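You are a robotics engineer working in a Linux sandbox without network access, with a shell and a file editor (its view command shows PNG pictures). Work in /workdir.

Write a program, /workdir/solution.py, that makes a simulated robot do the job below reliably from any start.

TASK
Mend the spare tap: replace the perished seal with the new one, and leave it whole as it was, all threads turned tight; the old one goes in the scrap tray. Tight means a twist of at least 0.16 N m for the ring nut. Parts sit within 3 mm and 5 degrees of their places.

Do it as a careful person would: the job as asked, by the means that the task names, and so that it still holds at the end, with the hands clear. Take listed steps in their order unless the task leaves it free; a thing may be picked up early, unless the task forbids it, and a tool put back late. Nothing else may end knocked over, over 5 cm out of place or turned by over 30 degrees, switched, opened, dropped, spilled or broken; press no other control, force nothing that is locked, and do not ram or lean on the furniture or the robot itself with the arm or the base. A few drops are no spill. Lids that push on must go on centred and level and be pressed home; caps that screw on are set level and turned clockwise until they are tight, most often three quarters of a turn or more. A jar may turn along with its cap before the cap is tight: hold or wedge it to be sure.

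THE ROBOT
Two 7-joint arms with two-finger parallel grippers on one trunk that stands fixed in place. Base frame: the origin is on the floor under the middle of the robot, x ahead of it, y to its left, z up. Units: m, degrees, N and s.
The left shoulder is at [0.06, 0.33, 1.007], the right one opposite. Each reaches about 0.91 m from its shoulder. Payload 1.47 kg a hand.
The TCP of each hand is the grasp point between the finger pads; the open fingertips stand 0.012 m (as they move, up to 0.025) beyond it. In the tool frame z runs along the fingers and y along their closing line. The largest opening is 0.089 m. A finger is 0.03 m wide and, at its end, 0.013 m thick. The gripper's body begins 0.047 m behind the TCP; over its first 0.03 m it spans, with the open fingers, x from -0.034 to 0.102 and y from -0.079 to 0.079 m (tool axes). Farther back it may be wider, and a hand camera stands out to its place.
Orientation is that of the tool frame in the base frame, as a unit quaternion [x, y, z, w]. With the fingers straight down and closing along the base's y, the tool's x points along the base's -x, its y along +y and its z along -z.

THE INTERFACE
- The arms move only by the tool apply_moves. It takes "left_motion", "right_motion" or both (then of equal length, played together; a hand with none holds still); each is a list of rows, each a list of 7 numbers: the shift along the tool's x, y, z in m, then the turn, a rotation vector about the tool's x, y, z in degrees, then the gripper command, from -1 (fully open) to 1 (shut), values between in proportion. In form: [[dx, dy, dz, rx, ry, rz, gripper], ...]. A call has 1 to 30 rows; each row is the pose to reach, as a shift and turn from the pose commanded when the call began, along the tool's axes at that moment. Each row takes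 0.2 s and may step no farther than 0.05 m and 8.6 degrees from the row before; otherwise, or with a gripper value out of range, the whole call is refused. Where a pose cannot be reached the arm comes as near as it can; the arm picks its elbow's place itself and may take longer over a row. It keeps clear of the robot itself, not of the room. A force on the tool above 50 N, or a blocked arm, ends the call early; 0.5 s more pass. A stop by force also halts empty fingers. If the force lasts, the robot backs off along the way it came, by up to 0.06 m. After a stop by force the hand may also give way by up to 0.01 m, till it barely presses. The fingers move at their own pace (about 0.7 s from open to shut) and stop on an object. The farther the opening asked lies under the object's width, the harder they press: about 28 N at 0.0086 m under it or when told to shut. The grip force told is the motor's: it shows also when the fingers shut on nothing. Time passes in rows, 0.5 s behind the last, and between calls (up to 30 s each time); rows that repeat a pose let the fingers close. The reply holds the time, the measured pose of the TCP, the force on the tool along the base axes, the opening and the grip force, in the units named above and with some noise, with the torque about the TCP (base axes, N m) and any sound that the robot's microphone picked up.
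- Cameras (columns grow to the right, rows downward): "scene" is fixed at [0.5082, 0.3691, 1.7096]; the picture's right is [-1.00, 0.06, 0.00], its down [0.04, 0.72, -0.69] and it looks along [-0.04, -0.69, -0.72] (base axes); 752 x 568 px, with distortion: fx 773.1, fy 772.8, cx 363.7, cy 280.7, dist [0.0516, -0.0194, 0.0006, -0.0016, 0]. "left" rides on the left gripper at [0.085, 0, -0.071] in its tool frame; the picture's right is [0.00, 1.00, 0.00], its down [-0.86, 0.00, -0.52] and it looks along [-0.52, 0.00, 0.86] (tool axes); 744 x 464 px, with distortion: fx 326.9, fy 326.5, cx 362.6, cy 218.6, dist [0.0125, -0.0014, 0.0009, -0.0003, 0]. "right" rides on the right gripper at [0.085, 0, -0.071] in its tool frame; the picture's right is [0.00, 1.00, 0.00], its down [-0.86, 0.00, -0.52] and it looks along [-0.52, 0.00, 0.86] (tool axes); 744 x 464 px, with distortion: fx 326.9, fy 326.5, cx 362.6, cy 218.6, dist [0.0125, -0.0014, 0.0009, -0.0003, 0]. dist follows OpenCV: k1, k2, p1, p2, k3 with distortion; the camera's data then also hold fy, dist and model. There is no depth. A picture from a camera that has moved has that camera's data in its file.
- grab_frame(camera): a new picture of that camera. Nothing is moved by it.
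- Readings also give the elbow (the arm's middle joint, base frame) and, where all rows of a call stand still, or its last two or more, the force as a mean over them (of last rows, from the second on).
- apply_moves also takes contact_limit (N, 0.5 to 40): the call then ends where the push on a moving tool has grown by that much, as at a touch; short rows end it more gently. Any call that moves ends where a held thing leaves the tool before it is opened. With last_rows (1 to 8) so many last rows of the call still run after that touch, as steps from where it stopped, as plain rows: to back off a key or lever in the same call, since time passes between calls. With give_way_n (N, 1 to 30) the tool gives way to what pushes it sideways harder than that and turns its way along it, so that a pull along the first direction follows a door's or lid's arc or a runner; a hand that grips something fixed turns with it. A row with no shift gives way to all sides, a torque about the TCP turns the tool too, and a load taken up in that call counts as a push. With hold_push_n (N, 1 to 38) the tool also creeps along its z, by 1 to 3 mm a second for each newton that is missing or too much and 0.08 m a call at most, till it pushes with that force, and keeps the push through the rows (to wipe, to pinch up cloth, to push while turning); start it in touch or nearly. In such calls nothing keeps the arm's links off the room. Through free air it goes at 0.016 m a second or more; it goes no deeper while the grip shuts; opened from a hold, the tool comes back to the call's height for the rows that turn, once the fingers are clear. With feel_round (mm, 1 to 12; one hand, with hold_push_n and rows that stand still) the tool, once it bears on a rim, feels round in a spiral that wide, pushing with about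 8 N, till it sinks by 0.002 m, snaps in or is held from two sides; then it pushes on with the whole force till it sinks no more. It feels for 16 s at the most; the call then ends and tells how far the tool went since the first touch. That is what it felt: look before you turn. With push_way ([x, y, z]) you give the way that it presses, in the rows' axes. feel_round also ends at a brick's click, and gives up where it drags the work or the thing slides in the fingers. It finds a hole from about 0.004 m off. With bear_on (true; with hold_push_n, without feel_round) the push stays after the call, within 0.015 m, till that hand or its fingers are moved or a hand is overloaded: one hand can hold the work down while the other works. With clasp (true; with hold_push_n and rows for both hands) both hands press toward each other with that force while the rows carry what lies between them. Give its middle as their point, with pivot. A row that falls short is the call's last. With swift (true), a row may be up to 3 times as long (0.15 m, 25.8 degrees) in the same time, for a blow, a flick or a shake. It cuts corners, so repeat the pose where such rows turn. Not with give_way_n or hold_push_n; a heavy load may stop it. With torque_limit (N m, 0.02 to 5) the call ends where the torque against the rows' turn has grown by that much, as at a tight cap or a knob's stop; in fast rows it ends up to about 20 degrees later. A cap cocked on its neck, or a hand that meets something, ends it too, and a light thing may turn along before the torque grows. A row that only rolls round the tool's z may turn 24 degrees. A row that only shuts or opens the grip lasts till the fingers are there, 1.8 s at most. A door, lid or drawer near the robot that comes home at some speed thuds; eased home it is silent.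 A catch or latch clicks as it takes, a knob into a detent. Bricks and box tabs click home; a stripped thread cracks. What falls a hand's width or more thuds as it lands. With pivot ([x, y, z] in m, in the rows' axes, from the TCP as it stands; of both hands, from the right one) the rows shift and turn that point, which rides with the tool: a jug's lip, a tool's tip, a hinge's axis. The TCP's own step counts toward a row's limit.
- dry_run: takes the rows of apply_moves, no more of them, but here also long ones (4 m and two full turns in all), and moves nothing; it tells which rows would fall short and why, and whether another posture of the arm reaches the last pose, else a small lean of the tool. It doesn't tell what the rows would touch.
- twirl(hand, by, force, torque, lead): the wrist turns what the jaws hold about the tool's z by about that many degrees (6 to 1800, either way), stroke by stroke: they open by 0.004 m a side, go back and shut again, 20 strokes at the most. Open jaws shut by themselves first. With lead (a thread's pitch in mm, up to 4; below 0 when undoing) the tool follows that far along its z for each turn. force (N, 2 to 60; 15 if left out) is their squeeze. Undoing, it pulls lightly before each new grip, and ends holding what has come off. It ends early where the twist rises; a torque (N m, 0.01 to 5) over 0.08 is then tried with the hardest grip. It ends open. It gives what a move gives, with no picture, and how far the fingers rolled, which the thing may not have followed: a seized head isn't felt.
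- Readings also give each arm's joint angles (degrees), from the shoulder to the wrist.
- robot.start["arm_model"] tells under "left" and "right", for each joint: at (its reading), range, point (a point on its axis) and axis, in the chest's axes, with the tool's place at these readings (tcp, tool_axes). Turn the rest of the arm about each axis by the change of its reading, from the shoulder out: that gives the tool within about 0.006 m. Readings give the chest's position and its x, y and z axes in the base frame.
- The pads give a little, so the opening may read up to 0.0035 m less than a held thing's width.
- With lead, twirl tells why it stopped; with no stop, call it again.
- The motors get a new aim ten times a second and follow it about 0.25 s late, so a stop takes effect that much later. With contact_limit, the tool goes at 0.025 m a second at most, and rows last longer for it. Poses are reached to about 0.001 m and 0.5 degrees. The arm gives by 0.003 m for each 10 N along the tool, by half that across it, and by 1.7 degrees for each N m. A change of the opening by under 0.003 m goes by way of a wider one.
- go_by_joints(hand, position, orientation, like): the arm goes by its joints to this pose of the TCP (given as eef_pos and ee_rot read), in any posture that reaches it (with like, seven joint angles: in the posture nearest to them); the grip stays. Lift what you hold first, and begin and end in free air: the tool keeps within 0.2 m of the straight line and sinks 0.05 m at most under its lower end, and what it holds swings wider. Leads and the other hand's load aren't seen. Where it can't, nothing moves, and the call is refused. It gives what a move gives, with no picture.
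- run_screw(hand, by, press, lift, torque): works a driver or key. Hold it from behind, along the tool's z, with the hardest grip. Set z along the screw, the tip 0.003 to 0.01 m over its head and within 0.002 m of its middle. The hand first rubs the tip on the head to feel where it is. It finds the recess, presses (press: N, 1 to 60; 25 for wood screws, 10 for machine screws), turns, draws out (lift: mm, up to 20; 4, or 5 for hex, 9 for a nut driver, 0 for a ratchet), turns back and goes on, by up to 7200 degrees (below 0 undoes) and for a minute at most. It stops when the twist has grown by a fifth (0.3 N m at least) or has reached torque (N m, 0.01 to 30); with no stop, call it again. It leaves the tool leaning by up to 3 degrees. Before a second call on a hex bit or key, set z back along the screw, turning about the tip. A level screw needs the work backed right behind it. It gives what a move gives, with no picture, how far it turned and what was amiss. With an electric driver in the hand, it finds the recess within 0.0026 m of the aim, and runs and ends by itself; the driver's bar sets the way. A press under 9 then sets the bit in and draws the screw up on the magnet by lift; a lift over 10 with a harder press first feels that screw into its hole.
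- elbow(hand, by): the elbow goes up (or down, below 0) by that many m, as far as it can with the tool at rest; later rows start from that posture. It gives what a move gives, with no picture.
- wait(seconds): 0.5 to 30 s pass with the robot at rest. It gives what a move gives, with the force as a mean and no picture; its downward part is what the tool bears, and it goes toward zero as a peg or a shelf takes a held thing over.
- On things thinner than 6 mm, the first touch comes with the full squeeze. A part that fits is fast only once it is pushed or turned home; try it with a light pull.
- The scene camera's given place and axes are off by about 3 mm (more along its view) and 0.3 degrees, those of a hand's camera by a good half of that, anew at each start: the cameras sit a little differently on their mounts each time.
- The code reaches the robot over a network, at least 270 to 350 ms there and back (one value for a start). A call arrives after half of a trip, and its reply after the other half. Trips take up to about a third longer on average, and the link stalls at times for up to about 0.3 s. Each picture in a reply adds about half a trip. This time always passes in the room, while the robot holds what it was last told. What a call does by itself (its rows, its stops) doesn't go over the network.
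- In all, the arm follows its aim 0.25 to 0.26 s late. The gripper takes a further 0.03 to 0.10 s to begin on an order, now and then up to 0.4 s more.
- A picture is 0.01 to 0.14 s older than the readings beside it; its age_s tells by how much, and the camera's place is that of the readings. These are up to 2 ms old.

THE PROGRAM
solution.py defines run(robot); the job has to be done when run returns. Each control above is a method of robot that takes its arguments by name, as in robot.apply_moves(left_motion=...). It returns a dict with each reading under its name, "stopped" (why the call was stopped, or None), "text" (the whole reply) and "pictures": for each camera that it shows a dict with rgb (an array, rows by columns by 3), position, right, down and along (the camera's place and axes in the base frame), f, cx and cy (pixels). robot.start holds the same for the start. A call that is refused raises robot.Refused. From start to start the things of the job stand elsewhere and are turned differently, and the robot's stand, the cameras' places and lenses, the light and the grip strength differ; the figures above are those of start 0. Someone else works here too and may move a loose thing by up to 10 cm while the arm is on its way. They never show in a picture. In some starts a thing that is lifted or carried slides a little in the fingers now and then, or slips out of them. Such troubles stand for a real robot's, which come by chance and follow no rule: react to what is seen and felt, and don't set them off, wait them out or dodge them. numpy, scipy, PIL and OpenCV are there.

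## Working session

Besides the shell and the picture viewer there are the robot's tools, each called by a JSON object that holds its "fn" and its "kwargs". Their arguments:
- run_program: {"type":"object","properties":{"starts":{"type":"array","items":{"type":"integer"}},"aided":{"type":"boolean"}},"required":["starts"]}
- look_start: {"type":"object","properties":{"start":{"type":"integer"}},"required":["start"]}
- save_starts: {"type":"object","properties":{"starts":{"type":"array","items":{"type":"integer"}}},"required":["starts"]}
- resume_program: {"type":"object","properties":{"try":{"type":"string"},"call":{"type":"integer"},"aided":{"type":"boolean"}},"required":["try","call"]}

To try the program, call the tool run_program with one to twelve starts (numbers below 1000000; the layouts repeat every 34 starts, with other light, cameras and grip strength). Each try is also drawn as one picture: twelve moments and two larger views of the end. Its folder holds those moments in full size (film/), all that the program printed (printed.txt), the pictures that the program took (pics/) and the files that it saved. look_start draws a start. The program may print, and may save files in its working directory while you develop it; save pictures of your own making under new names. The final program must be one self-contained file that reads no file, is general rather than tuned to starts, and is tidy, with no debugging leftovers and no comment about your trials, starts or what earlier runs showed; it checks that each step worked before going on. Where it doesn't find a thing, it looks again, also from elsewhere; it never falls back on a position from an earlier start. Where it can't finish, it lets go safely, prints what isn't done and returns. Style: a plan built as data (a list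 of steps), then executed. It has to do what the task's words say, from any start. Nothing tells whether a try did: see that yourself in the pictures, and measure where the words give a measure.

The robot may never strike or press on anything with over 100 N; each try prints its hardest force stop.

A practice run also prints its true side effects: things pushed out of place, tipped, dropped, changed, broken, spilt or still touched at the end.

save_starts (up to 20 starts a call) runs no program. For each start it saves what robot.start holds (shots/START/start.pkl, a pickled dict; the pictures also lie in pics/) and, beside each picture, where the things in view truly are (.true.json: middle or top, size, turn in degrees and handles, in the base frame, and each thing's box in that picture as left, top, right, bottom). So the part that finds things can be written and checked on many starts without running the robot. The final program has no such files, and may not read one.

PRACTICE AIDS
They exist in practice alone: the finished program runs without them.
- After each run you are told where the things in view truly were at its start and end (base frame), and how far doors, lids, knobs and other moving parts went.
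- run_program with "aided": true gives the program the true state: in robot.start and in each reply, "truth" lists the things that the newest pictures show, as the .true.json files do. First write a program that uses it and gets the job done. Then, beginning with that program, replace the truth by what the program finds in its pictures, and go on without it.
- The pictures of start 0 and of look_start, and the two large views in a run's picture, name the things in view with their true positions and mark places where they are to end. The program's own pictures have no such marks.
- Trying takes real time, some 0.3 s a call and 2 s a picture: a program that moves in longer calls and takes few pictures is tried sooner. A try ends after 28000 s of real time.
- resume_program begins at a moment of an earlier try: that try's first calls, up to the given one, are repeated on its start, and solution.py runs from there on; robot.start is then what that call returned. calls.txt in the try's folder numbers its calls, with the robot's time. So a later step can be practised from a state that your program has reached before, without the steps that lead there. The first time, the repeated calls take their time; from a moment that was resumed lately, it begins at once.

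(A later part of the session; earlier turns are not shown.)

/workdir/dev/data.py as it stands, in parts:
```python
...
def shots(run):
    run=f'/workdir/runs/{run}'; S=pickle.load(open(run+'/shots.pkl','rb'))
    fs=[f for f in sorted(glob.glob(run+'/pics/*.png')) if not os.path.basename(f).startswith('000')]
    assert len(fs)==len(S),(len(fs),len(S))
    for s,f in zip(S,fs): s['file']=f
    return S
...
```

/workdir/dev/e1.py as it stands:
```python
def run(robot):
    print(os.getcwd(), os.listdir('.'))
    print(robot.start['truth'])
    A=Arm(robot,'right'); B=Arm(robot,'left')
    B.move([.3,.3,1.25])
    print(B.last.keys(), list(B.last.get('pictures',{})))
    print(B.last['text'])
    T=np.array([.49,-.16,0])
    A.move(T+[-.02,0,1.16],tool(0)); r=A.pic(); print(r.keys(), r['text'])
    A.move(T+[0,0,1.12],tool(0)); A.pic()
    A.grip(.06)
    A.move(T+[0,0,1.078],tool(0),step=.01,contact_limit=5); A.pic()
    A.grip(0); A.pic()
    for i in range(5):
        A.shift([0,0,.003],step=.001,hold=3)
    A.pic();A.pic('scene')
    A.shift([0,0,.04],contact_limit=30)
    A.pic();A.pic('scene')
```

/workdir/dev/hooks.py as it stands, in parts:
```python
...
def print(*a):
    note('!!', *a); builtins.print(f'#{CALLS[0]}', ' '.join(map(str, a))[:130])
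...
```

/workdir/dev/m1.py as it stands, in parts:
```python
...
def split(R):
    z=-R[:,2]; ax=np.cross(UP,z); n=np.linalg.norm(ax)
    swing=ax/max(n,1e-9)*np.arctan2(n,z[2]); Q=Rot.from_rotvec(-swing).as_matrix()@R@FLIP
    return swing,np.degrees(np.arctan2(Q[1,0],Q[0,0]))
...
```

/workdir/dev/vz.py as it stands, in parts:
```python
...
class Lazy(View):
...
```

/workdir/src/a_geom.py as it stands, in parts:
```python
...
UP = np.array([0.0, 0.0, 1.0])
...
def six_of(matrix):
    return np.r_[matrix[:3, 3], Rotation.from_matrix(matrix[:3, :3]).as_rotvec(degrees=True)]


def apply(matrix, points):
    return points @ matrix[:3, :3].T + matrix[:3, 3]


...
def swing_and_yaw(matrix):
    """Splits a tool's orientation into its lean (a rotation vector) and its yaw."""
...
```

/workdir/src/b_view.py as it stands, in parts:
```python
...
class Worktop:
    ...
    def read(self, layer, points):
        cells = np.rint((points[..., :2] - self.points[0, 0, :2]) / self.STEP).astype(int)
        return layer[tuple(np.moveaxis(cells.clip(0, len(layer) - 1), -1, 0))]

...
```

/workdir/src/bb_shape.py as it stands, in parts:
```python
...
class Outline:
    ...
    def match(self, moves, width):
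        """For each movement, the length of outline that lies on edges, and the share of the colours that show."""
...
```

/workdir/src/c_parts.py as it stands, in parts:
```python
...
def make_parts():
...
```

```bash
cd /workdir; cat > dev/lg.sh <<'EOF'
#!/bin/bash
# lg.sh run from to
awk -v a=$2 -v b=$3 '/^[0-9]+ /{n=$1} n>=a && n<=b' /workdir/runs/$1/log.txt | sed -E 's/ q \[[^]]*\]//; s/\([a-z]+ hand\): //; s/the force on the tool chang.*/F/; s/stopped in row/stop/; s/ T -?[0-9.]+ op/ op/; s/ +/ /g; s/\[ /[/g; s/ \]/]/g' | cut -c1-${4:-135}
EOF
chmod +x dev/lg.sh; dev/lg.sh 018_start108 128 200
```

```text
128 [352] 6 [0.5551 -0.0268 1.0101] y150 l7 F [-0.5 -0.2 0.2] op 0.0355
129 pic 20
 sight spout [0.5041 0.0041 0.9031] t7 y-31.1 [0.62 0.8 1. 0.94] err [0.4 -0.5 0.4] T7
STEP put the old seal in the scrap tray 0
130 [355] 3 [0.5554 -0.0259 1.0339] y150 l7 F [-0.2 -0. 0.6] op 0.0655
131 [362] 28 [0.5321 -0.1615 1.1006] y15 l55 F [-0. 0.4 0.] op 0.0655
132 pic 21
 post [-0.1 -0.4] [0.62 0.9 0.92] err [0.5 -0.]
133 [364] 4 [0.5321 -0.1615 1.1004] y15 l55 F [0.3 -0. 0.] op 0.0655
134 [366] 3 [0.5328 -0.1613 1.0308] y15 l55 F [-0.5 0.3 0.1] op 0.0655
135 [370] 14 c [0.5319 -0.1624 0.9866] y15 l55 F [-0.2 -0. -0.2] op 0.0655
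136 [371] 1 [0.532 -0.1624 0.9868] y15 l55 F [-0.1 -0. -0.2] op 0.0471
137 [378] 30 c [0.5319 -0.1614 1.1027] y15 l55 F [-0.7 0.4 0.1] op 0.0471
138 [379] 1 c [0.5318 -0.1614 1.1025] y15 l55 F [0.4 -0. -0.2] op 0.0471
139 pic 22
 sight old seal [0.5402 -0.1594 1.0763] t0 y-0.0 [0.62 0.51 0.99 0.82] err [1.2 -0.4 0.3] T0
 hold old seal [-0.9 0.4 -0.9] [0. -0. -0.] False
140 [383] 0 hpol [0.532 -0.1623 1.1023] y15 l55 F [-0.2 0.4 -0.3] op 0.0471
141 [385] 0 hpol [0.5321 -0.1623 1.1023] y15 l55 F [0.5 0.6 -0.4] op 0.0471
142 [391] 25 [0.5497 -0.4076 1.0045] y-60 l55 F [0.2 -0.2 -0.1] op 0.0471
143 pic 23
 sight scrap tray [0.5531 -0.4149 0.9004] t0 y-63.5 [0.73 0.98 0.46 0.83] err [0.1 0.1 0.4] T0
144 [393] 0 hpol [0.5499 -0.4073 1.0047] y-60 l55 F [-0.4 0.2 -0.7] op 0.0471
145 [395] 4 [0.5503 -0.4086 1.0043] y-60 l55 F [-0.1 -0.2 0.2] op 0.0471
146 [396] 3 [0.5488 -0.4084 0.9482] y-60 l55 F [0.5 0.8 -0.8] op 0.0471
147 [399] 9 c [0.5494 -0.4083 0.93] y-60 l55 F [0.6 0.4 0.8] op 0.0471 stop 7 F
148 [400] 1 [0.5493 -0.4085 0.9297] y-60 l55 F [-0.1 0.2 0.] op 0.0614
149 [402] 6 [0.5484 -0.4082 1.0035] y-60 l55 F [0. 0.1 -0.7] op 0.0614
150 pic 24
 sight old seal [0.5583 -0.4239 0.9044] t0 y0.0 [0.38 0.02 1. 0.17] err [6.3 -8.9 -72.6] T0
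151 [406] 12 [0.4577 -0.36 1.0491] y-30 l40 F [-0.4 0.2 -0.5] op 0.0614
152 pic 25
153 [411] 16 [0.5525 -0.3075 1.0514] y-90 l40 F [-0.2 -0.2 -0.3] op 0.0614
154 pic 26
 sight old seal [0.4733 -0.3593 0.9275] t102 y-102.2 [0.39 0.58 1. 0.63] err [-74.8 -51. -101.3] T15
!! Setback (put the old seal in the scrap tray): the old seal is not in the tray
STEP put the old seal in the scrap tray 1
155 [423] 1 [0.5524 -0.3075 1.0515] y-90 l40 F [-0.1 -0.3 -0.8] op 0.0614
156 [425] 3 [0.5524 -0.3075 1.0515] y-90 l40 F [0. 0.1 -0.8] op 0.0614
157 [430] 16 [0.4796 -0.3538 1.015] y-7 l24 F [-0.1 -0.2 -0.8] op 0.064
158 pic 27
 sight old seal [0.4745 -0.3672 0.929] t115 y-109.8 [0.5 0.64 1. 0.76] err [-1. -10.2 -39.7] T65
159 [434] 6 [0.481 -0.365 1.0096] y-12 l15 F [-0.3 -0.1 -0.7] op 0.064
160 pic 28
 sight old seal [0.4793 -0.3654 0.929] t115 y-111.5 [0.47 0.6 1. 0.71] err [1.7 -6.6 -33.7] T64
161 [436] 4 [0.4848 -0.3638 1.0093] y-14 l15 F [0.1 -0.1 -0.7] op 0.064
162 [437] 1 [0.485 -0.3632 0.9875] y-14 l15 F [-0.5 0.3 -1.1] op 0.064
163 [439] 14 c [0.485 -0.364 0.9814] y-14 l15 F [-0.8 0.1 -0.2] op 0.064 stop 4 F
!! Setback (put the old seal in the scrap tray): something is in the way of the old seal
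STEP put the old seal in the scrap tray 2
164 [445] 1 [0.4848 -0.363 0.9819] y-14 l14 F [-0. -0.2 0.8] op 0.0599
165 [446] 4 [0.4839 -0.3626 1.0102] y-14 l15 F [-0.2 0. -0.5] op 0.0599
166 [450] 8 [0.4823 -0.3588 1.0167] y-3 l30 F [0.4 0.3 -0.6] op 0.0637
167 pic 29
 sight old seal [0.4842 -0.3804 0.9291] t115 y-112.6 [0.35 0.8 1. 0.67] err [-1.4 -13.6 -42.5] T59
168 [455] 7 [0.4906 -0.3769 1.0148] y-11 l23 F [-0.1 -0.1 -0.6] op 0.0637
169 pic 30
 sight old seal [0.4834 -0.3865 0.9331] t119 y-115.7 [0.58 0.87 1. 0.93] err [-2.6 -9.2 -35.9] T65
170 [460] 0 hpol [0.4905 -0.3769 1.0148] y-11 l23 F [0.7 -0.3 -1.1] op 0.0637
171 [462] 6 [0.4914 -0.3807 1.0205] y-14 l36 F [-0.1 -0.1 -0.5] op 0.0637
172 pic 31
 sight old seal [0.4664 -0.3996 0.9338] t119 y-122.7 [0.45 0.7 1. 0.73] err [-13.8 -11.7 -42.1] T74
173 [468] 13 [0.4642 -0.4016 1.0101] y-44 l16 F [0. -0.2 -0.5] op 0.0637
174 pic 32
 sight old seal [0.4662 -0.4089 0.934] t119 y-122.8 [0.04 0.26 1. 0.13] err [-23. -16. -39.] T42
175 [472] 0 hpol [0.4639 -0.4013 1.0094] y-44 l16 F [0.6 0.7 -0.2] op 0.0637
176 [473] 0 hpol [0.4642 -0.4013 1.0101] y-44 l16 F [0.3 0.2 -0.5] op 0.0637
177 [476] 8 [0.4223 -0.3215 1.01] y-58 l35 F [-0.3 -0.1 -0.6] op 0.0637
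178 [477] 0 hpol [0.4226 -0.3211 1.0098] y-58 l35 F [-0.1 0.2 -1.1] op 0.0637
179 [479] 5 [0.4153 -0.3064 1.0499] y-60 l40 F [-0. 0.1 -0.5] op 0.064
180 pic 33
181 [485] 20 [0.4576 -0.4097 1.0867] y-150 l0 F [-0.3 -0. -0.3] op 0.0637
182 pic 34
 sight old seal [0.4518 -0.3069 0.9234] t90 y-136.4 [0.28 0.32 1. 0.4] err [-5.4 116.2 -118.6] T54
183 [498] 16 [0.4694 -0.4932 1.0511] y-90 l40 F [0.1 0. -0.6] op 0.0639
184 pic 35
185 [501] 4 [0.4694 -0.4932 1.0512] y-90 l40 F [-0.3 0.2 -0.4] op 0.0639
186 pic 36
 sight old seal [0.5394 -0.5421 0.9288] t109 y86.0 [0.65 0.82 0.95 0.97] err [50.6 -14.7 -92.5] T14
!! Setback (put the old seal in the scrap tray): the old seal is hard to make out
STEP put the old seal in the scrap tray 3
187 [517] 1 [0.4694 -0.4932 1.051] y-90 l40 F [-0.1 -0. 0.] op 0.06
188 [519] 3 [0.4694 -0.4932 1.051] y-90 l40 F [0.1 -0.3 0.1] op 0.06
189 [522] 0 hpol [0.4695 -0.4932 1.0509] y-90 l40 F [-0.2 0.5 0.] op 0.06
190 [524] 0 hpol [0.4694 -0.4932 1.0509] y-90 l40 F [0. -0.8 -0.5] op 0.06
191 [525] 0 hpol [0.4695 -0.4929 1.0513] y-90 l40 F [0.2 0.2 0.4] op 0.06
192 [530] 19 [0.5318 -0.5345 1.018] y171 l34 F [0.2 2.6 -0.2] op 0.0642
193 pic 37
 sight old seal [0.5493 -0.5514 0.9294] t109 y87.6 [0.18 0.01 1. 0.08] err [-5.5 -18.2 -44.9] T83
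194 [536] 21 [0.4809 -0.4474 1.0499] y-60 l40 F [-0.2 -0.1 -0.5] op 0.064
195 pic 38
196 [539] 0 hpol [0.4811 -0.4478 1.0504] y-60 l40 F [-0.1 -0.9 -0.2] op 0.064
197 [540] 4 [0.4808 -0.4472 1.0515] y-60 l40 F [0.1 -0.3 -0.8] op 0.064
198 pic 39
 sight old seal [0.4349 -0.5248 0.9253] t72 y119.3 [0.6 0.29 0.76 0.7] err [-43.4 -42.7 -93.4] T16
199 [560] 18 [0.433 -0.5207 1.0137] y34 l23 F [-0.1 0.1 -0.7] op 0.064
200 pic 40
 sight old seal None
```

View /workdir/runs/018_start108/film.png

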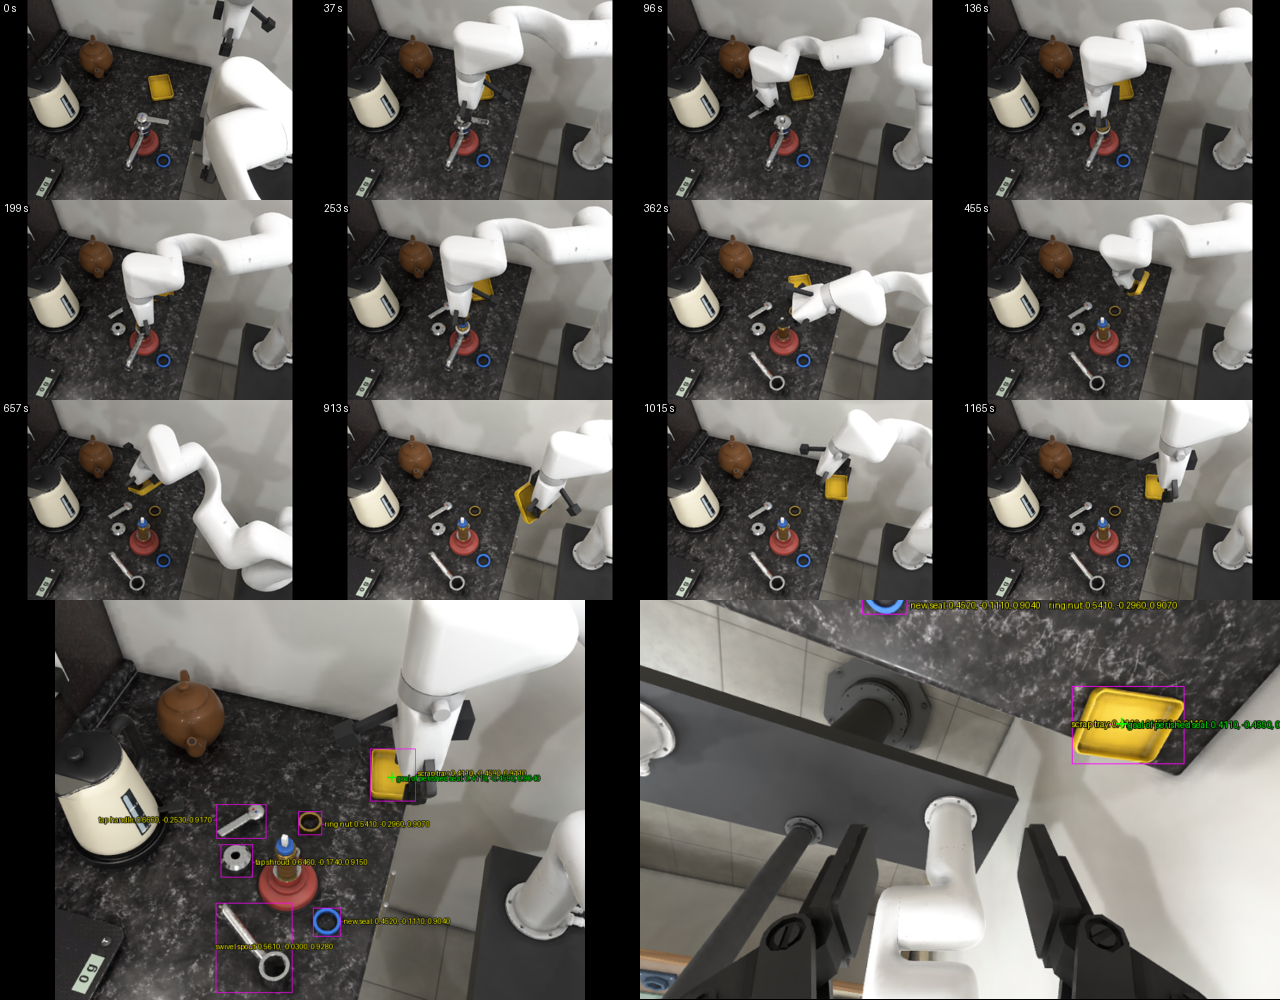

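```bash
cd /workdir; dev/lg.sh 018_start101 146 166; echo ......; dev/lg.sh 018_start101 208 236; echo ......; dev/lg.sh 018_start101 306 316
```

```text
146 [381] 6 [0.5795 -0.2315 1.0054] y15 l45 F [0.4 0. 0.1] op 0.0615
147 pic 24
 sight old seal [0.5832 -0.2299 0.9046] t0 y0.0 [0.52 0.63 1. 0.78] err [0.2 1.1 0.6] T0
STEP fit the new seal 0
148 [386] 15 [0.561 -0.3516 1.001] y60 l0 F [-0. -0.3 -0.] op 0.0657
149 pic 25
 sight new seal [0.5619 -0.3517 0.9007] t0 y0.0 [0.83 1. 1. 1.23] err [0.9 1.3 0.7] T0
150 [388] 4 [0.5619 -0.352 1.0009] y60 l0 F [0. 0.2 -0.1] op 0.0657
151 [389] 2 [0.5626 -0.3515 0.9708] y60 l0 F [0.4 0.2 -0.2] op 0.0657
152 [393] 14 c [0.5621 -0.3516 0.9277] y60 l0 F [1. -0.3 1.7] op 0.0657 stop 13 F
153 [394] 1 [0.5619 -0.3516 0.9277] y60 l0 F [-0.2 0.1 0.2] op 0.0
!! Setback (fit the new seal): the fingers missed the new seal
STEP fit the new seal 1
154 [396] 1 [0.5619 -0.3516 0.9277] y60 l0 F [0.3 -0. -0.] op 0.0622
155 [398] 6 [0.5616 -0.3504 0.9998] y60 l0 F [-0.6 -0.1 -0.2] op 0.0622
156 [403] 21 [0.5623 -0.3515 1.001] y-105 l0 F [-0.2 0.2 -0.5] op 0.0664
157 [405] 5 [0.5624 -0.3516 1.0011] y-120 l0 F [-0.3 0.4 -0.3] op 0.0664
158 pic 26
 sight new seal [0.5624 -0.3422 0.9011] t0 y0.0 [0.08 0. 1. 0.03] err [55.4 -25.2 1.1] T0
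159 [411] 18 [0.5164 -0.3249 1.0767] y-30 l20 F [-0. -0. 0.3] op 0.0664
160 pic 27
161 [414] 0 hpol [0.5173 -0.3249 1.0776] y-30 l20 F [0.1 0. 1.2] op 0.0664
162 [420] 23 [0.5464 -0.3445 1.0784] y129 l2 F [-0.2 -0.5 -0.2] op 0.0664
163 [422] 6 [0.5485 -0.3475 1.0846] y150 l0 F [-0.2 -0.2 0.1] op 0.0664
164 pic 28
 sight new seal [0.5074 -0.3156 0.9005] t0 y0.0 [0.82 1. 1. 1.22] err [0.4 1.4 0.5] T0
165 [437] 22 [0.5257 -0.3285 1.0017] y-9 l0 F [0. -0.2 0.4] op 0.0664
166 [441] 17 [0.5081 -0.3161 1.0007] y-120 l0 F [0. -0.1 0.1] op 0.0664
......
208 [529] 21 [0.4493 0.1509 1.0276] y45 l0 F [-0.2 -0.2 0.3] op 0.0654
209 pic 37
 sight slip ring [0.4503 0.1515 0.9013] t0 y30.2 [0.87 0.85 1. 1.21] err [1.4 1.5 1.3] T0
210 [532] 4 [0.4493 0.1508 1.0276] y45 l0 F [0.2 -0.1 0.1] op 0.0654
211 [533] 2 [0.4503 0.1516 0.9705] y45 l0 F [-0.9 -0.5 1.] op 0.0654
212 [536] 14 c [0.4509 0.1519 0.9258] y45 l0 F [-0.2 0.1 0.1] op 0.0654
213 [538] 1 [0.451 0.152 0.926] y45 l0 F [0.2 -0.2 0.4] op 0.0473
214 [541] 9 [0.4509 0.1526 1.0271] y45 l0 F [-0.1 -0.4 -0.] op 0.0473
215 pic 38
 sight slip ring [0.4505 0.1521 1.0017] t1 y30.3 [0.55 0.68 0.97 0.83] err [0.6 1.1 0.7] T0
 hold slip ring [-1.4 0.9 0.8] [-0. -0. 0.] False
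216 [546] 18 [0.502 -0.0183 1.1019] y45 l0 F [-0.2 0. -0.1] op 0.0473
217 pic 39
 sight slip ring [0.5015 -0.0185 1.0762] t0 y30.3 [0.6 0.91 0.97 0.96] err [0.6 1.5 0.2] T0
 hold slip ring [-1.5 1. 0.9] [-0. -0. 0.] False
 post [0.3 0.5] [0.52 0.94 0.77] err [0.7 1.1]
218 [549] 5 [0.5413 -0.0575 1.0994] y45 l0 F [0.6 0. -0.] op 0.0473
 aim [-0.2 -0.9 63.9]
219 [553] 20 c [0.5424 -0.0569 1.0575] y45 l0 F [-0.2 0.5 0.3] op 0.0473 stop 13 F
220 [554] 9 c [0.5424 -0.0568 1.0567] y45 l0 F [-0.5 0. -0.5] op 0.0473 stop 2 F
 aim [0.9 -0.2 21.2]
!! Setback (put the slip ring back): the slip ring catches on the post
STEP put the slip ring back 1
221 [558] 14 c [0.5424 -0.0571 1.1012] y45 l0 F [-0. 0. -0.4] op 0.0473
222 pic 40
 sight slip ring [0.5411 -0.058 1.0753] t4 y30.3 [0.65 0.9 0.97 1.01] err [0.3 1.2 0.3] T3
 hold slip ring [-2.3 1. 1.2] [-0.3 -4.2 0.] False
223 [563] 15 [0.5029 -0.0967 1.1018] y-45 l4 F [-0.2 -0.2 0.] op 0.0473
224 pic 41
 sight slip ring [0.503 -0.0952 1.0758] t0 y-60.0 [0.61 0.66 0.97 0.88] err [0. 0.8 -0.2] T1
 hold slip ring [-2.5 1. 1.3] [-0.3 -4.2 0.] False
 post [-0.3 -0.2] [0.48 0.87 0.83] err [0.4 0.8]
225 [566] 5 [0.5417 -0.0592 1.1012] y-45 l4 F [0.2 0.3 -0.] op 0.0473
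 aim [-0.3 0.3 65.]
226 [569] 12 c [0.5425 -0.06 1.0637] y-45 l4 F [0.2 0.1 -0.4] op 0.0473
227 [571] 7 c [0.5438 -0.0613 1.0625] y-45 l4 F [-0.3 -0.2 -0.3] op 0.0473 stop 3 F
228 [573] 8 c [0.5396 -0.0572 1.0635] y-45 l4 F [-0.4 -0.3 -0.2] op 0.0473 stop 5 F
 touches [2.2623 -3.6063]
229 [574] 3 [0.5426 -0.0589 1.0632] y-45 l4 F [0.2 0.2 0.2] op 0.0473
230 [576] 7 c [0.5431 -0.0584 1.0632] y-45 l4 F [0. -0.1 0.1] op 0.0473 stop 3 F
231 [578] 8 c [0.5383 -0.0636 1.0629] y-45 l4 F [1.1 0.5 0.5] op 0.0473 stop 6 F
 touches [1.1996 -5.8702]
232 [579] 3 [0.5412 -0.0614 1.0633] y-45 l4 F [-0. -0.1 -0.] op 0.0473
233 [581] 10 c [0.5408 -0.0608 1.0486] y-45 l4 F [-0.3 0. -0.2] op 0.0473 stop 6 F
234 [582] 7 c [0.541 -0.0607 1.0464] y-45 l4 F [-1.8 -0.1 -0.6] op 0.0473 stop 3 F
235 [584] 6 c [0.5404 -0.0612 1.0367] y-45 l4 F [0.9 1. -0.4] op 0.0473 stop 5 F
 aim [-0.3 -0.2 0.5]
236 [585] 1 [0.5404 -0.0613 1.0367] y-45 l4 F [-0.1 -0.1 -0.3] op 0.0625
......
306 [752] 5 [0.5395 -0.0599 1.0986] y2 l0 F [-0.2 -0.3 0.3] op 0.0596
307 pic 48
 sight ring nut [0.5407 -0.0593 1.0191] t0 y0.0 [0.77 0.98 0.8 1.16] err [0.7 0.7 0.1] T0
STEP see that the spout points as before 0
308 [756] 12 [0.4611 -0.047 1.0964] y29 l40 F [0.3 -0. 0.1] op 0.0596
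309 pic 49
 sight spout [0.543 -0.0605 0.9674] t0 y89.5 [0.36 0.71 0.57 0.58] err [0.6 -0. 0.4] T1
!! Setback (see that the spout points as before): the spout is hard to make out
STEP see that the spout points as before 1
310 [758] 1 [0.4611 -0.047 1.0964] y29 l40 F [-0.1 0.2 -0.1] op 0.0596
311 [760] 3 [0.4611 -0.0473 1.0974] y29 l40 F [0. 0. 0.1] op 0.0596
312 [762] 0 hpol [0.4615 -0.0476 1.0975] y29 l40 F [0.6 -0.1 1.1] op 0.0596
313 [766] 16 [0.5388 -0.0916 1.1034] y90 l40 F [0.3 -0.2 -0.] op 0.0596
314 pic 50
 sight spout [0.5381 -0.0589 0.9677] t0 y87.1 [0.55 0.75 0.6 0.81] err [-1.7 1.5 0.7] T1
 heading off -3.8557253415447974
315 [773] 25 [0.5403 -0.0124 1.1027] y-73 l4 F [-0.8 -0.3 -0.1] op 0.039
316 [775] 6 [0.5402 -0.0037 1.1008] y-93 l0 F [0.1 -0.1 0.3] op 0.039
```

```bash
cd /workdir; export OMP_NUM_THREADS=1; cat > /tmp/t2.py <<'EOF'
exec(open('/workdir/dev/off.py').read())
TRUE = {'handle': 'tap handle', 'shroud': 'tap shroud', 'ring nut': 'ring nut', 'slip ring': 'slip ring', 'spout': 'swivel spout', 'old seal': 'perished seal', 'new seal': 'new seal'}
for run in ['018_start101','018_start134']:
  S=shots(run); P=make_parts(); print(run, six_of(S[6]['mount']))
  for i,s in enumerate(S[:-1]):
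    n=s['held']
    if n in ('slip ring','new seal','ring nut','shroud') and TRUE[n] in s['truth']:
        v=Lazy(s,S[6]['mount'],s['nominal']); H=np.linalg.inv(v.hand); c=UP*P[n].bulk[0][3]/2
        print(i,n,'hand',v.hand[:3,3],round(swing_and_yaw(v.hand)[1]),'true',(apply(H,np.array(s['truth'][TRUE[n]]['centre']))*1e3).round(1),'prior',(apply(s['hold'],c)*1e3).round(1),'est',(apply(S[i+1]['hold'],c)*1e3).round(1),'axis',S[i+1]['poses']['tap'][:3,3])
EOF
python3 /tmp/t2.py; dev/lg.sh 018_start134 170 206
```

```text
018_start101 [ 0.0004  0.0009 -0.0024 -0.1382  0.1321 -0.1152]
10 shroud hand [ 0.5417 -0.0575  1.1025] 30 true [-2.7  1.3 10.5] prior [-0.   0.1 11. ] est [-2.   1.  10.6] axis [ 0.541  -0.0591  0.9   ]
13 ring nut hand [ 0.541  -0.059   1.1019] -162 true [ 1.   0.4 18.9] prior [-0.2 -0.  19.5] est [ 0.   1.1 19.6] axis [ 0.541  -0.0591  0.9   ]
16 slip ring hand [ 0.5403 -0.056   1.0994] 60 true [-3.2  0.4 19.4] prior [-1.  -0.  20.4] est [-0.9  1.  18.9] axis [ 0.5406 -0.0593  0.9   ]
30 new seal hand [ 0.5086 -0.3155  1.0034] -120 true [ 1.2  1.1 21.4] prior [ 0.5  0.  20.8] est [ 0.4  1.1 20.8] axis [ 0.5402 -0.0593  0.9   ]
31 new seal hand [ 0.5004 -0.018   1.0994] 45 true [-1.6  1.  21.5] prior [ 0.4  1.1 20.8] est [ 0.8  0.8 20.2] axis [ 0.5408 -0.0583  0.9   ]
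38 slip ring hand [0.4514 0.1543 1.0271] 45 true [-3.4  1.3 22.1] prior [-0.9  0.  20.7] est [-2.3  0.9 21.4] axis [ 0.5404 -0.0595  0.9   ]
39 slip ring hand [ 0.5024 -0.0162  1.1017] 45 true [-3.8  1.6 21.7] prior [-2.3  0.9 21.4] est [-2.3  1.  21.5] axis [ 0.5407 -0.0589  0.9   ]
40 slip ring hand [ 0.5425 -0.0551  1.1011] 45 true [-3.9  1.6 22.1] prior [-2.3  1.  21.5] est [-2.9  1.  21.8] axis [ 0.5407 -0.0589  0.9   ]
41 slip ring hand [ 0.5046 -0.0956  1.102 ] -45 true [-2.6  1.6 21.8] prior [-2.9  1.  21.8] est [-3.1  1.  22. ] axis [ 0.5404 -0.0592  0.9   ]
44 ring nut hand [ 0.6466 -0.3416  1.001 ] 15 true [-1.   1.3 17. ] prior [ 0.4 -0.  17.9] est [-1.1  1.  17.9] axis [ 0.5404 -0.0592  0.9   ]
45 ring nut hand [ 0.5144 -0.0072  1.1005] 30 true [-1.3  1.4 17.5] prior [-1.1  1.  17.9] est [-0.7  0.8 17.5] axis [ 0.5408 -0.0592  0.9   ]
54 shroud hand [ 0.6474 -0.115   1.0292] 15 true [-2.8  1.3 13.2] prior [-0.6  0.  13.2] est [-2.2  1.  13.5] axis [ 0.5408 -0.0593  0.9   ]
55 shroud hand [ 0.4932 -0.0267  1.1045] 60 true [-3.4  0.6 13.5] prior [-2.2  1.  13.5] est [-2.3  1.  13.5] axis [ 0.5405 -0.0587  0.9   ]
018_start134 [-0.0015 -0.0003 -0.0024 -0.2539  0.0964 -0.1206]
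10 shroud hand [ 0.5907 -0.1123  1.1044] 30 true [ 0.9 -0.9 12.4] prior [ 0.2 -0.1 12.4] est [-0.1 -0.2 11.9] axis [ 0.5903 -0.1105  0.9006]
13 ring nut hand [ 0.5892 -0.1106  1.1032] -172 true [-0.9  0.4 20.2] prior [-0.1  0.  19.8] est [-1.  -0.1 19.7] axis [ 0.5897 -0.1109  0.9006]
16 slip ring hand [ 0.5893 -0.1109  1.0986] 60 true [ 0.7 -0.7 19.6] prior [ 0.  -0.  19.6] est [ 1.3 -0.3 18.2] axis [ 0.59   -0.1105  0.9006]
26 new seal hand [ 0.542  -0.2509  1.0027] 0 true [ 0.  -1.  19.7] prior [ 0.1  0.  20.2] est [ 0.2 -0.4 19.6] axis [ 0.5891 -0.1111  0.9006]
27 new seal hand [ 0.5629 -0.0657  1.1   ] 30 true [ 0.5 -0.6 20. ] prior [ 0.2 -0.4 19.6] est [ 0.3 -0.4 19.6] axis [ 0.5899 -0.1108  0.9006]
40 slip ring hand [ 0.5487 -0.2822  1.0034] 45 true [ 0.3 -1.3 22.4] prior [-0.   0.  21.3] est [ 0.3 -0.3 21.2] axis [ 0.5892 -0.1108  0.9006]
41 slip ring hand [ 0.5365 -0.0974  1.0997] 75 true [ 0.3 -0.7 21.7] prior [ 0.3 -0.3 21.2] est [ 0.3 -0.3 21.1] axis [ 0.5898 -0.1104  0.9006]
44 ring nut hand [ 0.6477 -0.4573  1.0029] 30 true [ 1.7 -0.6 18.9] prior [-0.   0.  19.2] est [ 0.3 -0.4 19.4] axis [ 0.5898 -0.1104  0.9006]
45 ring nut hand [ 0.5629 -0.0642  1.1015] 30 true [ 1.5 -0.5 18.5] prior [ 0.3 -0.4 19.4] est [ 0.4 -0.4 19.3] axis [ 0.5899 -0.1105  0.9006]
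51 shroud hand [ 0.4848 -0.1579  1.007 ] -120 true [-2.9 -0.9 14. ] prior [-1.2 -0.  12.6] est [-1.8 -0.3 12.6] axis [ 0.5901 -0.1106  0.9006]
52 shroud hand [ 0.5361 -0.1089  1.1038] 90 true [-1.1 -0.1 13.8] prior [-1.8 -0.3 12.6] est [-1.9 -0.2 12.7] axis [ 0.5897 -0.1103  0.9006]
170 [441] 9 [0.5885 -0.0048 1.0367] y-1 l7 F [-0. -0.2 -2.2] op 0.0208
171 pic 30
 sight spout [0.6477 -0.0058 0.9981] t7 y179.3 [0.52 0.91 0.92 0.88] err [-1.3 -1. 0.4] T7
 hold spout [0.1 -0.6 0.9] [-0. -0. -0.2] False
172 [447] 18 [0.5334 -0.0563 1.1205] y-89 l0 F [-0.1 0.2 -2.4] op 0.0208
173 pic 31
 sight spout [0.5342 -0.1118 1.0759] t1 y91.0 [0.48 0.91 0.92 0.85] err [-1. -0.3 0.8] T2
 hold spout [0.3 -0.5 0.6] [-0. -0. -0.3] False
 post [-0.5 0.] [0.53 0.9 0.67] err [-0.6 -0.8]
174 [451] 5 [0.5888 -0.0564 1.1213] y-89 l0 F [-0. 0.1 -1.8] op 0.0208
 aim [1. -0.6 108.1]
175 [455] 30 c [0.5885 -0.056 1.0754] y-89 l0 F [2.4 0.9 -0.8] op 0.0208 stop 14 F
176 [456] 19 c [0.5883 -0.0551 1.0751] y-89 l0 F [1.5 1.4 -1.7] op 0.0208 stop 2 F
 aim [0.5 0.7 61.9]
!! Setback (put the spout back): the spout catches on the post
STEP put the spout back 1
177 [460] 14 c [0.5882 -0.0553 1.1194] y-89 l0 F [0.2 0.3 -1.9] op 0.0208
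178 pic 32
 sight spout [0.5891 -0.1111 1.0747] t1 y91.5 [0.49 0.92 0.92 0.86] err [-0.7 -0.6 0.6] T1
 hold spout [0.3 -0.6 0.6] [0. -0. -0.7] False
179 [464] 7 [0.5327 -0.056 1.1197] y-89 l0 F [-0.2 -0.2 -2.3] op 0.0208
180 pic 33
 sight spout [0.5331 -0.1116 1.0752] t1 y90.7 [0.49 0.92 0.91 0.86] err [-0.8 -0.1 1.1] T1
 hold spout [0.3 -0.6 0.2] [0. -0. -0.3] False
 post [-0.2 0.] [0.54 0.94 0.67] err [-0.8 -0.8]
181 [469] 5 [0.5867 -0.0567 1.1209] y-89 l0 F [0.1 -0.3 -2.] op 0.0208
 aim [-0.8 -0.9 108.1]
182 [472] 12 c [0.5877 -0.0551 1.0822] y-89 l0 F [0. -0.1 -2.3] op 0.0208
183 [474] 7 c [0.5878 -0.0587 1.0818] y-89 l0 F [0.1 -0.2 -3.2] op 0.0208 stop 4 F
184 [476] 9 c [0.5879 -0.0517 1.0822] y-89 l0 F [1.4 -0.6 -2.7] op 0.0208 stop 6 F
 touches [3.1706 -3.8267]
185 [477] 3 [0.5871 -0.0552 1.0825] y-89 l0 F [-0.1 -0.1 -2.2] op 0.0208
186 [479] 7 c [0.5931 -0.0547 1.0818] y-89 l0 F [-1.1 -0.3 -1.9] op 0.0208 stop 5 F
187 [481] 10 c [0.5855 -0.0551 1.0814] y-89 l0 F [0.5 0.2 -2.9] op 0.0208 stop 6 F
 touches [5.7167 -1.889]
188 [483] 3 [0.5897 -0.0556 1.0814] y-89 l0 F [0. -0.1 -1.9] op 0.0208
189 [486] 21 c [0.5892 -0.0548 1.0366] y-89 l0 F [-1.2 -0.3 -3.2] op 0.0208 stop 14 F
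190 [488] 9 c [0.5893 -0.0548 1.0336] y-89 l0 F [-1. 0. -2.4] op 0.0208 stop 3 F
191 [490] 9 c [0.5892 -0.0547 1.0133] y-89 l0 F [-0.1 0. -2.] op 0.0208 stop 8 F
 aim [-0.3 0.6 0.5]
192 [492] 1 [0.5893 -0.0547 1.0135] y-89 l0 F [-0.1 0. -0.5] op 0.0345
193 [494] 7 [0.5886 -0.0553 1.1025] y-89 l0 F [-0.3 -0.4 0.2] op 0.0345
194 pic 34
 sight spout [0.5892 -0.1103 0.9682] t0 y92.2 [0.5 0.94 0.81 0.88] err [-2.3 -0.9 1.2] T1
STEP put the slip ring back 0
195 [498] 11 [0.6076 -0.2293 1.003] y-75 l0 F [0. 0.1 0.] op 0.0655
196 pic 35
 sight slip ring [0.6057 -0.2311 0.9016] t0 y-0.0 [0.82 0.61 1. 1.07] err [-0.3 -1.1 1.6] T0
197 [500] 4 [0.6066 -0.2311 1.0019] y-75 l0 F [0.2 -0.3 -0.1] op 0.0655
198 [502] 2 [0.6039 -0.231 0.9697] y-75 l0 F [-0.1 -0.4 0.3] op 0.0655
199 [505] 14 c [0.6044 -0.2302 0.9253] y-75 l0 F [0.3 0.4 0.1] op 0.0655
200 [507] 1 [0.6043 -0.2302 0.9251] y-75 l0 F [-0.4 -0.1 -0.1] op 0.0
!! Setback (put the slip ring back): the fingers missed the slip ring
STEP put the slip ring back 1
201 [508] 1 [0.6044 -0.2302 0.9253] y-75 l0 F [0.1 0.1 -0.1] op 0.0621
202 [510] 6 [0.6045 -0.2315 1.0012] y-75 l0 F [-0.2 0. 0.5] op 0.0621
203 [516] 20 [0.6059 -0.2318 1.0156] y60 l0 F [0.2 0.1 -0.2] op 0.0662
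204 pic 36
 sight slip ring [0.5976 -0.2259 0.9015] t0 y-0.0 [0.07 0.14 1. 0.08] err [49.6 55.1 1.5] T0
205 [521] 16 [0.4947 -0.2321 1.05] y-0 l40 F [-0.2 -0.1 0.1] op 0.0662
206 pic 37
```

```bash
cd /workdir; export OMP_NUM_THREADS=1; cat > /tmp/t3.py <<'EOF'
exec(open('/workdir/dev/off.py').read())
import re
for run in ['018_start101','018_start134','018_start108','017_start58','017_start100']:
  S=shots(run); L=open(f'/workdir/runs/{run}/log.txt').read().split('\n'); D=[];B=[]; last=None
  for l in L:
    m=re.match(r'\d+ \[\d+\] \d+ \w* \[([^\]]*)\]',l)
    if m: last=np.array(m[1].split(),float)
    m=re.match(r'\d+ pic (\d+)',l)
    if m:
        s=S[int(m[1])]; v=Lazy(s,np.eye(4),s['nominal']); d=(v.hand[:3,3]-last)*1e3; D.append(d@v.hand[:3,:3]); B.append(d)
  print(run,'tool',np.mean(D,0).round(2),np.std(D,0).round(2),'base',np.mean(B,0).round(2),np.std(B,0).round(2),'cam',six_of(S[0]['nominal']))
EOF
python3 /tmp/t3.py; tail -n 5 runs/018_start101/calls.txt | cut -c1-200; cat runs/018_start101/pics/$(ls runs/018_start101/pics | grep json | tail -1) | tr -d ' \n' | cut -c1-600
```

```text
018_start101 tool [ 0.76 -1.11  0.14] [0.8  0.6  0.25] base [0.71 1.13 0.01] [0.6  0.83 0.24] cam [  0.0845   0.0009  -0.0709 -24.4079 -24.3605  87.5597]
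018_start134 tool [-0.27  0.69  0.27] [0.5  0.41 0.26] base [-0.33 -0.78 -0.29] [0.38 0.35 0.2 ] cam [  0.0852  -0.0005  -0.071  -24.4489 -24.4521  87.5529]
018_start108 tool [ 0.96 -0.42 -0.12] [0.49 0.55 0.3 ] base [0.98 0.2  0.45] [0.49 0.46 0.3 ] cam [  0.0843   0.0001  -0.0706 -24.4314 -24.3608  87.5906]
017_start58 tool [1.09 0.61 0.21] [0.39 0.39 0.22] base [ 0.67 -0.86 -0.03] [0.64 0.49 0.33] cam [  0.0843  -0.0005  -0.0712 -24.4302 -24.364   87.5416]
017_start100 tool [-0.71  0.23 -0.04] [0.53 0.57 0.19] base [-0.89  0.03 -0.03] [0.33 0.52 0.21] cam [  0.0856  -0.0001  -0.0708 -24.3924 -24.4682  87.5524]
402 995.7 s grab_frame
403 998.5 s go_by_joints
404 1001.0 s apply_moves
405 1002.7 s go_by_joints
406 1005.4 s apply_moves
{"position":[0.6329,-0.2329,1.1729],"right":[0.003,-1.0,-0.005],"down":[-0.9323,-0.0046,0.3617],"along":[-0.3617,0.0036,-0.9323],"f":326.9,"cx":362.6,"cy":218.6,"fy":326.5,"dist":[0.0125,-0.0014,0.0009,-0.0003,0],"model":"radial","age_s":0.034}
```

```bash
cd /workdir; export OMP_NUM_THREADS=1; cat > /tmp/t3.py <<'EOF'
exec(open('/workdir/dev/off.py').read())
import re
for run in ['018_start101','018_start134','018_start108','017_start58','017_start100']:
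  S=shots(run); L=open(f'/workdir/runs/{run}/log.txt').read().split('\n'); A=[];Y=[]; last=None; P=[]
  for l in L:
    m=re.match(r'\d+ \[\d+\] \d+ \w* \[([^\]]*)\]',l)
    if m: last=np.array(m[1].split(),float)
    m=re.match(r'\d+ pic (\d+)',l)
    if m:
        s=S[int(m[1])]; v=Lazy(s,np.eye(4),s['nominal']); A.append(np.c_[v.hand[:3,:3],np.eye(3)]); Y.append((v.given[:3,3]-last)*1e3); P.append(last)
  x=np.linalg.lstsq(np.vstack(A),np.hstack(Y),rcond=None)[0]; r=np.array(Y)-np.array(A)@x
  print(run,'C',x[:3].round(2),'b',x[3:].round(2),'res',r.std(0).round(2),abs(r).max(0).round(2))
EOF
python3 /tmp/t3.py; grep -rn "grab_frame" dev/a1.py dev/e1.py dev/lib0.py | head -3; head -c 1500 runs/002_start1/printed.txt
```

```text
018_start101 C [ 85.04  -0.01 -70.64] b [0.61 0.82 0.22] res [0.15 0.16 0.17] [0.29 0.43 0.5 ]
018_start134 C [ 85.14   0.01 -70.6 ] b [-0.4  -0.58  0.1 ] res [0.15 0.13 0.19] [0.42 0.34 0.5 ]
018_start108 C [ 85.07  -0.08 -70.69] b [0.75 0.24 0.11] res [0.15 0.18 0.18] [0.43 0.75 0.51]
017_start58 C [ 85.06  -0.02 -70.54] b [ 0.37 -0.45  0.52] res [0.15 0.16 0.18] [0.4  0.36 0.42]
017_start100 C [ 85.02   0.13 -70.49] b [-0.78  0.02  0.31] res [0.14 0.16 0.18] [0.33 0.35 0.45]
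dev/lib0.py:37:        r=s.r.grab_frame(camera=cam or s.h)head: cannot open 'runs/002_start1/printed.txt' for reading: No such file or directory
```

```bash
cd /workdir; dev/lg.sh 018_start101 317 327 | grep -E "sight|head"; dev/lg.sh 018_start101 345 398
```

```text
 sight spout [0.5388 -0.0581 0.9676] t0 y88.1 [0.54 0.8 0.49 0.68] err [-2.1 2.4 0.6] T1
 sight spout [0.5407 -0.0589 0.9686] t0 y92.3 [0.47 0.9 0.64 0.83] err [-0.9 1.6 1.6] T1
 heading off 1.3480703911114915
345 [835] 3 [0.5417 -0.0584 1.1005] y60 l0 F [0.2 0.1 -0.4] op 0.0557
346 [840] 23 [0.4684 -0.1568 1.0146] y-90 l0 F [0.1 0.2 -0.5] op 0.0557
347 pic 57
 sight handle [0.4673 -0.1561 0.8995] t0 y-90.3 [0.66 0.98 1. 1.05] err [0.2 0.9 -1.] T0
348 [842] 4 [0.4681 -0.157 1.0139] y-90 l0 F [0. 0.1 0.1] op 0.0557
349 [844] 2 [0.4679 -0.1556 0.9719] y-91 l0 F [-0.9 -1.1 -0.6] op 0.0557
350 [847] 14 c [0.4673 -0.1552 0.9266] y-91 l0 F [-0.1 -0.3 0.1] op 0.0557
351 [849] 1 [0.4674 -0.1552 0.9268] y-91 l0 F [-0.2 -0.4 1.] op 0.0381
352 [852] 8 [0.4673 -0.1564 1.0137] y-91 l0 F [0.1 -0.1 -0.6] op 0.0381
353 pic 58
 sight handle [0.4679 -0.1521 0.9839] t8 y-89.3 [0.5 0.75 0.98 0.8] err [0.8 4. -8.4] T1
 hold handle [-5.1 1.1 2.4] [1.6 -7.9 -0.8] False
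354 [859] 24 [0.5102 -0.1304 1.0919] y71 l4 F [0.2 0.1 -0.2] op 0.0381
355 [863] 17 [0.539 -0.1151 1.1057] y179 l8 F [-0.1 0.3 -0.5] op 0.0381
356 pic 59
 sight handle [0.527 -0.1148 1.069] t17 y178.4 [0.43 0.7 1. 0.71] err [-2.8 -0.2 -6.4] T8
 hold handle [5.9 -0.6 10.6] [1. 8.8 0.7] True
 post [-0.8 -0.6] [0.38 0.76 0.43] err [-0.3 0.6]
!! Setback (put the handle back): the handle has shifted in the fingers
STEP put the handle back 1
357 [867] 5 c [0.5385 -0.114 1.1156] y179 l8 F [-0.1 -0.2 -0.5] op 0.0381
358 pic 60
 sight handle [0.5265 -0.1141 1.0791] t17 y178.2 [0.43 0.71 1. 0.72] err [-3.3 -0.4 -6.3] T8
 hold handle [5.9 -0.9 10.6] [1. 8.8 0.9] True
359 [876] 21 [0.4948 -0.1402 1.098] y18 l7 F [-0.3 -0.9 -1.1] op 0.0381
360 [880] 20 [0.465 -0.1554 1.0161] y-89 l9 F [0.1 0.2 -1.] op 0.0381
361 [882] 3 [0.4663 -0.1556 0.9579] y-89 l9 F [-0.9 0.5 -0.1] op 0.0381
362 [884] 9 c [0.4656 -0.156 0.9305] y-89 l9 F [-0.1 -0.1 -0.6] op 0.0381
363 [886] 1 [0.4657 -0.156 0.9306] y-89 l9 F [-0.1 -0. -0.3] op 0.0521
364 [887] 5 [0.4661 -0.1617 0.9661] y-90 l9 F [-0.2 -0.1 0.1] op 0.0521
365 [889] 5 [0.4657 -0.1625 1.0098] y-89 l9 F [-0.2 0.3 0.1] op 0.0521
366 pic 61
 sight handle None
367 [894] 17 [0.4789 -0.1791 1.0855] y0 l0 F [-0.2 0.4 0.3] op 0.0521
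368 pic 62
369 [900] 21 [0.4536 -0.181 1.0848] y164 l0 F [0.4 -1.3 0.1] op 0.0521
370 [902] 5 [0.4517 -0.1809 1.0847] y-180 l0 F [0.1 -0.1 -0.1] op 0.0521
371 pic 63
 sight handle [0.4663 -0.1532 0.9062] t21 y-89.0 [0.63 0.96 1. 1.01] err [0.6 1.2 -0.3] T21
372 [931] 23 [0.46 -0.1692 1.011] y20 l12 F [0.3 0.7 0.3] op 0.056
373 [936] 18 [0.4661 -0.1632 1.0069] y-89 l21 F [0. 0. 0.1] op 0.056
374 pic 64
 sight handle [0.4663 -0.1528 0.9061] t21 y-89.3 [0.57 0.88 0.72 0.92] err [0.4 1.6 -0.4] T21
375 [938] 4 [0.4654 -0.1618 1.0071] y-89 l21 F [0.1 0.2 -0.1] op 0.056
376 [939] 2 [0.4656 -0.162 0.9754] y-90 l21 F [-1.7 -0.6 0.6] op 0.056
377 [943] 14 c [0.4646 -0.1623 0.9314] y-90 l21 F [0.1 0.2 -0.1] op 0.056
378 [944] 1 [0.4647 -0.1623 0.9315] y-90 l21 F [-0. 0.3 0.] op 0.0382
379 [947] 8 [0.4652 -0.1622 1.0088] y-90 l21 F [-0. 0.2 -0.4] op 0.0382
380 pic 65
 sight handle [0.4662 -0.1535 0.9841] t21 y-88.9 [0.48 0.9 1. 0.84] err [0.5 0.8 -0.4] T20
 hold handle [0.7 0.9 -1.4] [-0. 0. -0.5] False
381 [955] 25 [0.5105 -0.1338 1.0849] y70 l8 F [1.2 0. -1.] op 0.0382
382 [959] 18 [0.5403 -0.1145 1.1007] y179 l0 F [-0.2 0.1 -0.5] op 0.0382
383 pic 66
 sight handle [0.5395 -0.1142 1.0751] t0 y179.9 [0.48 0.68 1. 0.75] err [0.5 0.9 0.6] T1
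 hold handle [0.7 0.7 -1.6] [-0. 0. -0.6] False
 post [0.4 0.] [0.42 0.89 0.47] err [0.1 0.7]
384 [963] 5 [0.5401 -0.0575 1.1004] y179 l0 F [0.3 0. -1.1] op 0.0382
 aim [-0.6 2.5 21.9]
385 [965] 9 c [0.5407 -0.0592 1.092] y179 l0 F [0.5 -0.5 -0.9] op 0.0382 stop 4 F
386 [966] 7 c [0.5408 -0.0597 1.0915] y179 l0 F [0. -0.2 -1.1] op 0.0382 stop 3 F
 aim [0.1 0.3 13.]
!! Setback (put the handle back): the handle catches on the post
STEP put the handle back 2
387 [968] 5 c [0.5417 -0.0596 1.1026] y179 l0 F [-0.1 -0.3 -0.8] op 0.0382
388 pic 67
 sight handle [0.5411 -0.0589 1.0767] t0 y179.9 [0.47 0.7 1. 0.75] err [1.1 1.2 0.2] T1
 hold handle [0.6 0.8 -1.3] [-0. 0. -0.7] False
389 [972] 7 [0.5401 -0.1152 1.101] y179 l0 F [0.2 -0.3 -0.7] op 0.0382
390 pic 68
 sight handle [0.5396 -0.1147 1.0755] t1 y180.0 [0.48 0.62 1. 0.72] err [0.6 0.3 0.1] T1
 hold handle [0.6 0.8 -1.6] [-0. 0. -0.7] False
 post [0.1 -0.] [0.44 0.86 0.47] err [0.2 0.6]
391 [975] 5 [0.5409 -0.0602 1.102] y179 l0 F [0.1 0.1 -0.5] op 0.0382
 aim [0. -0.1 23.5]
392 [978] 9 c [0.5411 -0.0598 1.0791] y179 l0 F [1. 2. -0.3] op 0.0382 heard: snap stop 8 F
 aim [0.2 0.3 0.6]
393 [979] 5 [0.5411 -0.0598 1.079] y179 l0 F [2.1 2.2 4.] op 0.0382
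394 [981] 3 [0.5411 -0.0598 1.079] y179 l0 F [0.8 1.3 0.9] op 0.0382
395 [982] 1 [0.5414 -0.0601 1.0785] y179 l0 F [0.1 0.1 0.2] op 0.0518
396 [984] 5 [0.5413 -0.0607 1.1209] y179 l0 F [-0.1 0.1 0.4] op 0.0518
397 pic 69
 sight handle [0.5408 -0.0596 1.0532] t0 y179.5 [0.51 0.65 1. 0.76] err [0.8 0.7 -0.3] T0
STEP see that the handle points as before 0
398 [990] 22 [0.4962 -0.0694 1.1584] y30 l0 F [-0.3 -0.1 0.7] op 0.0518
```

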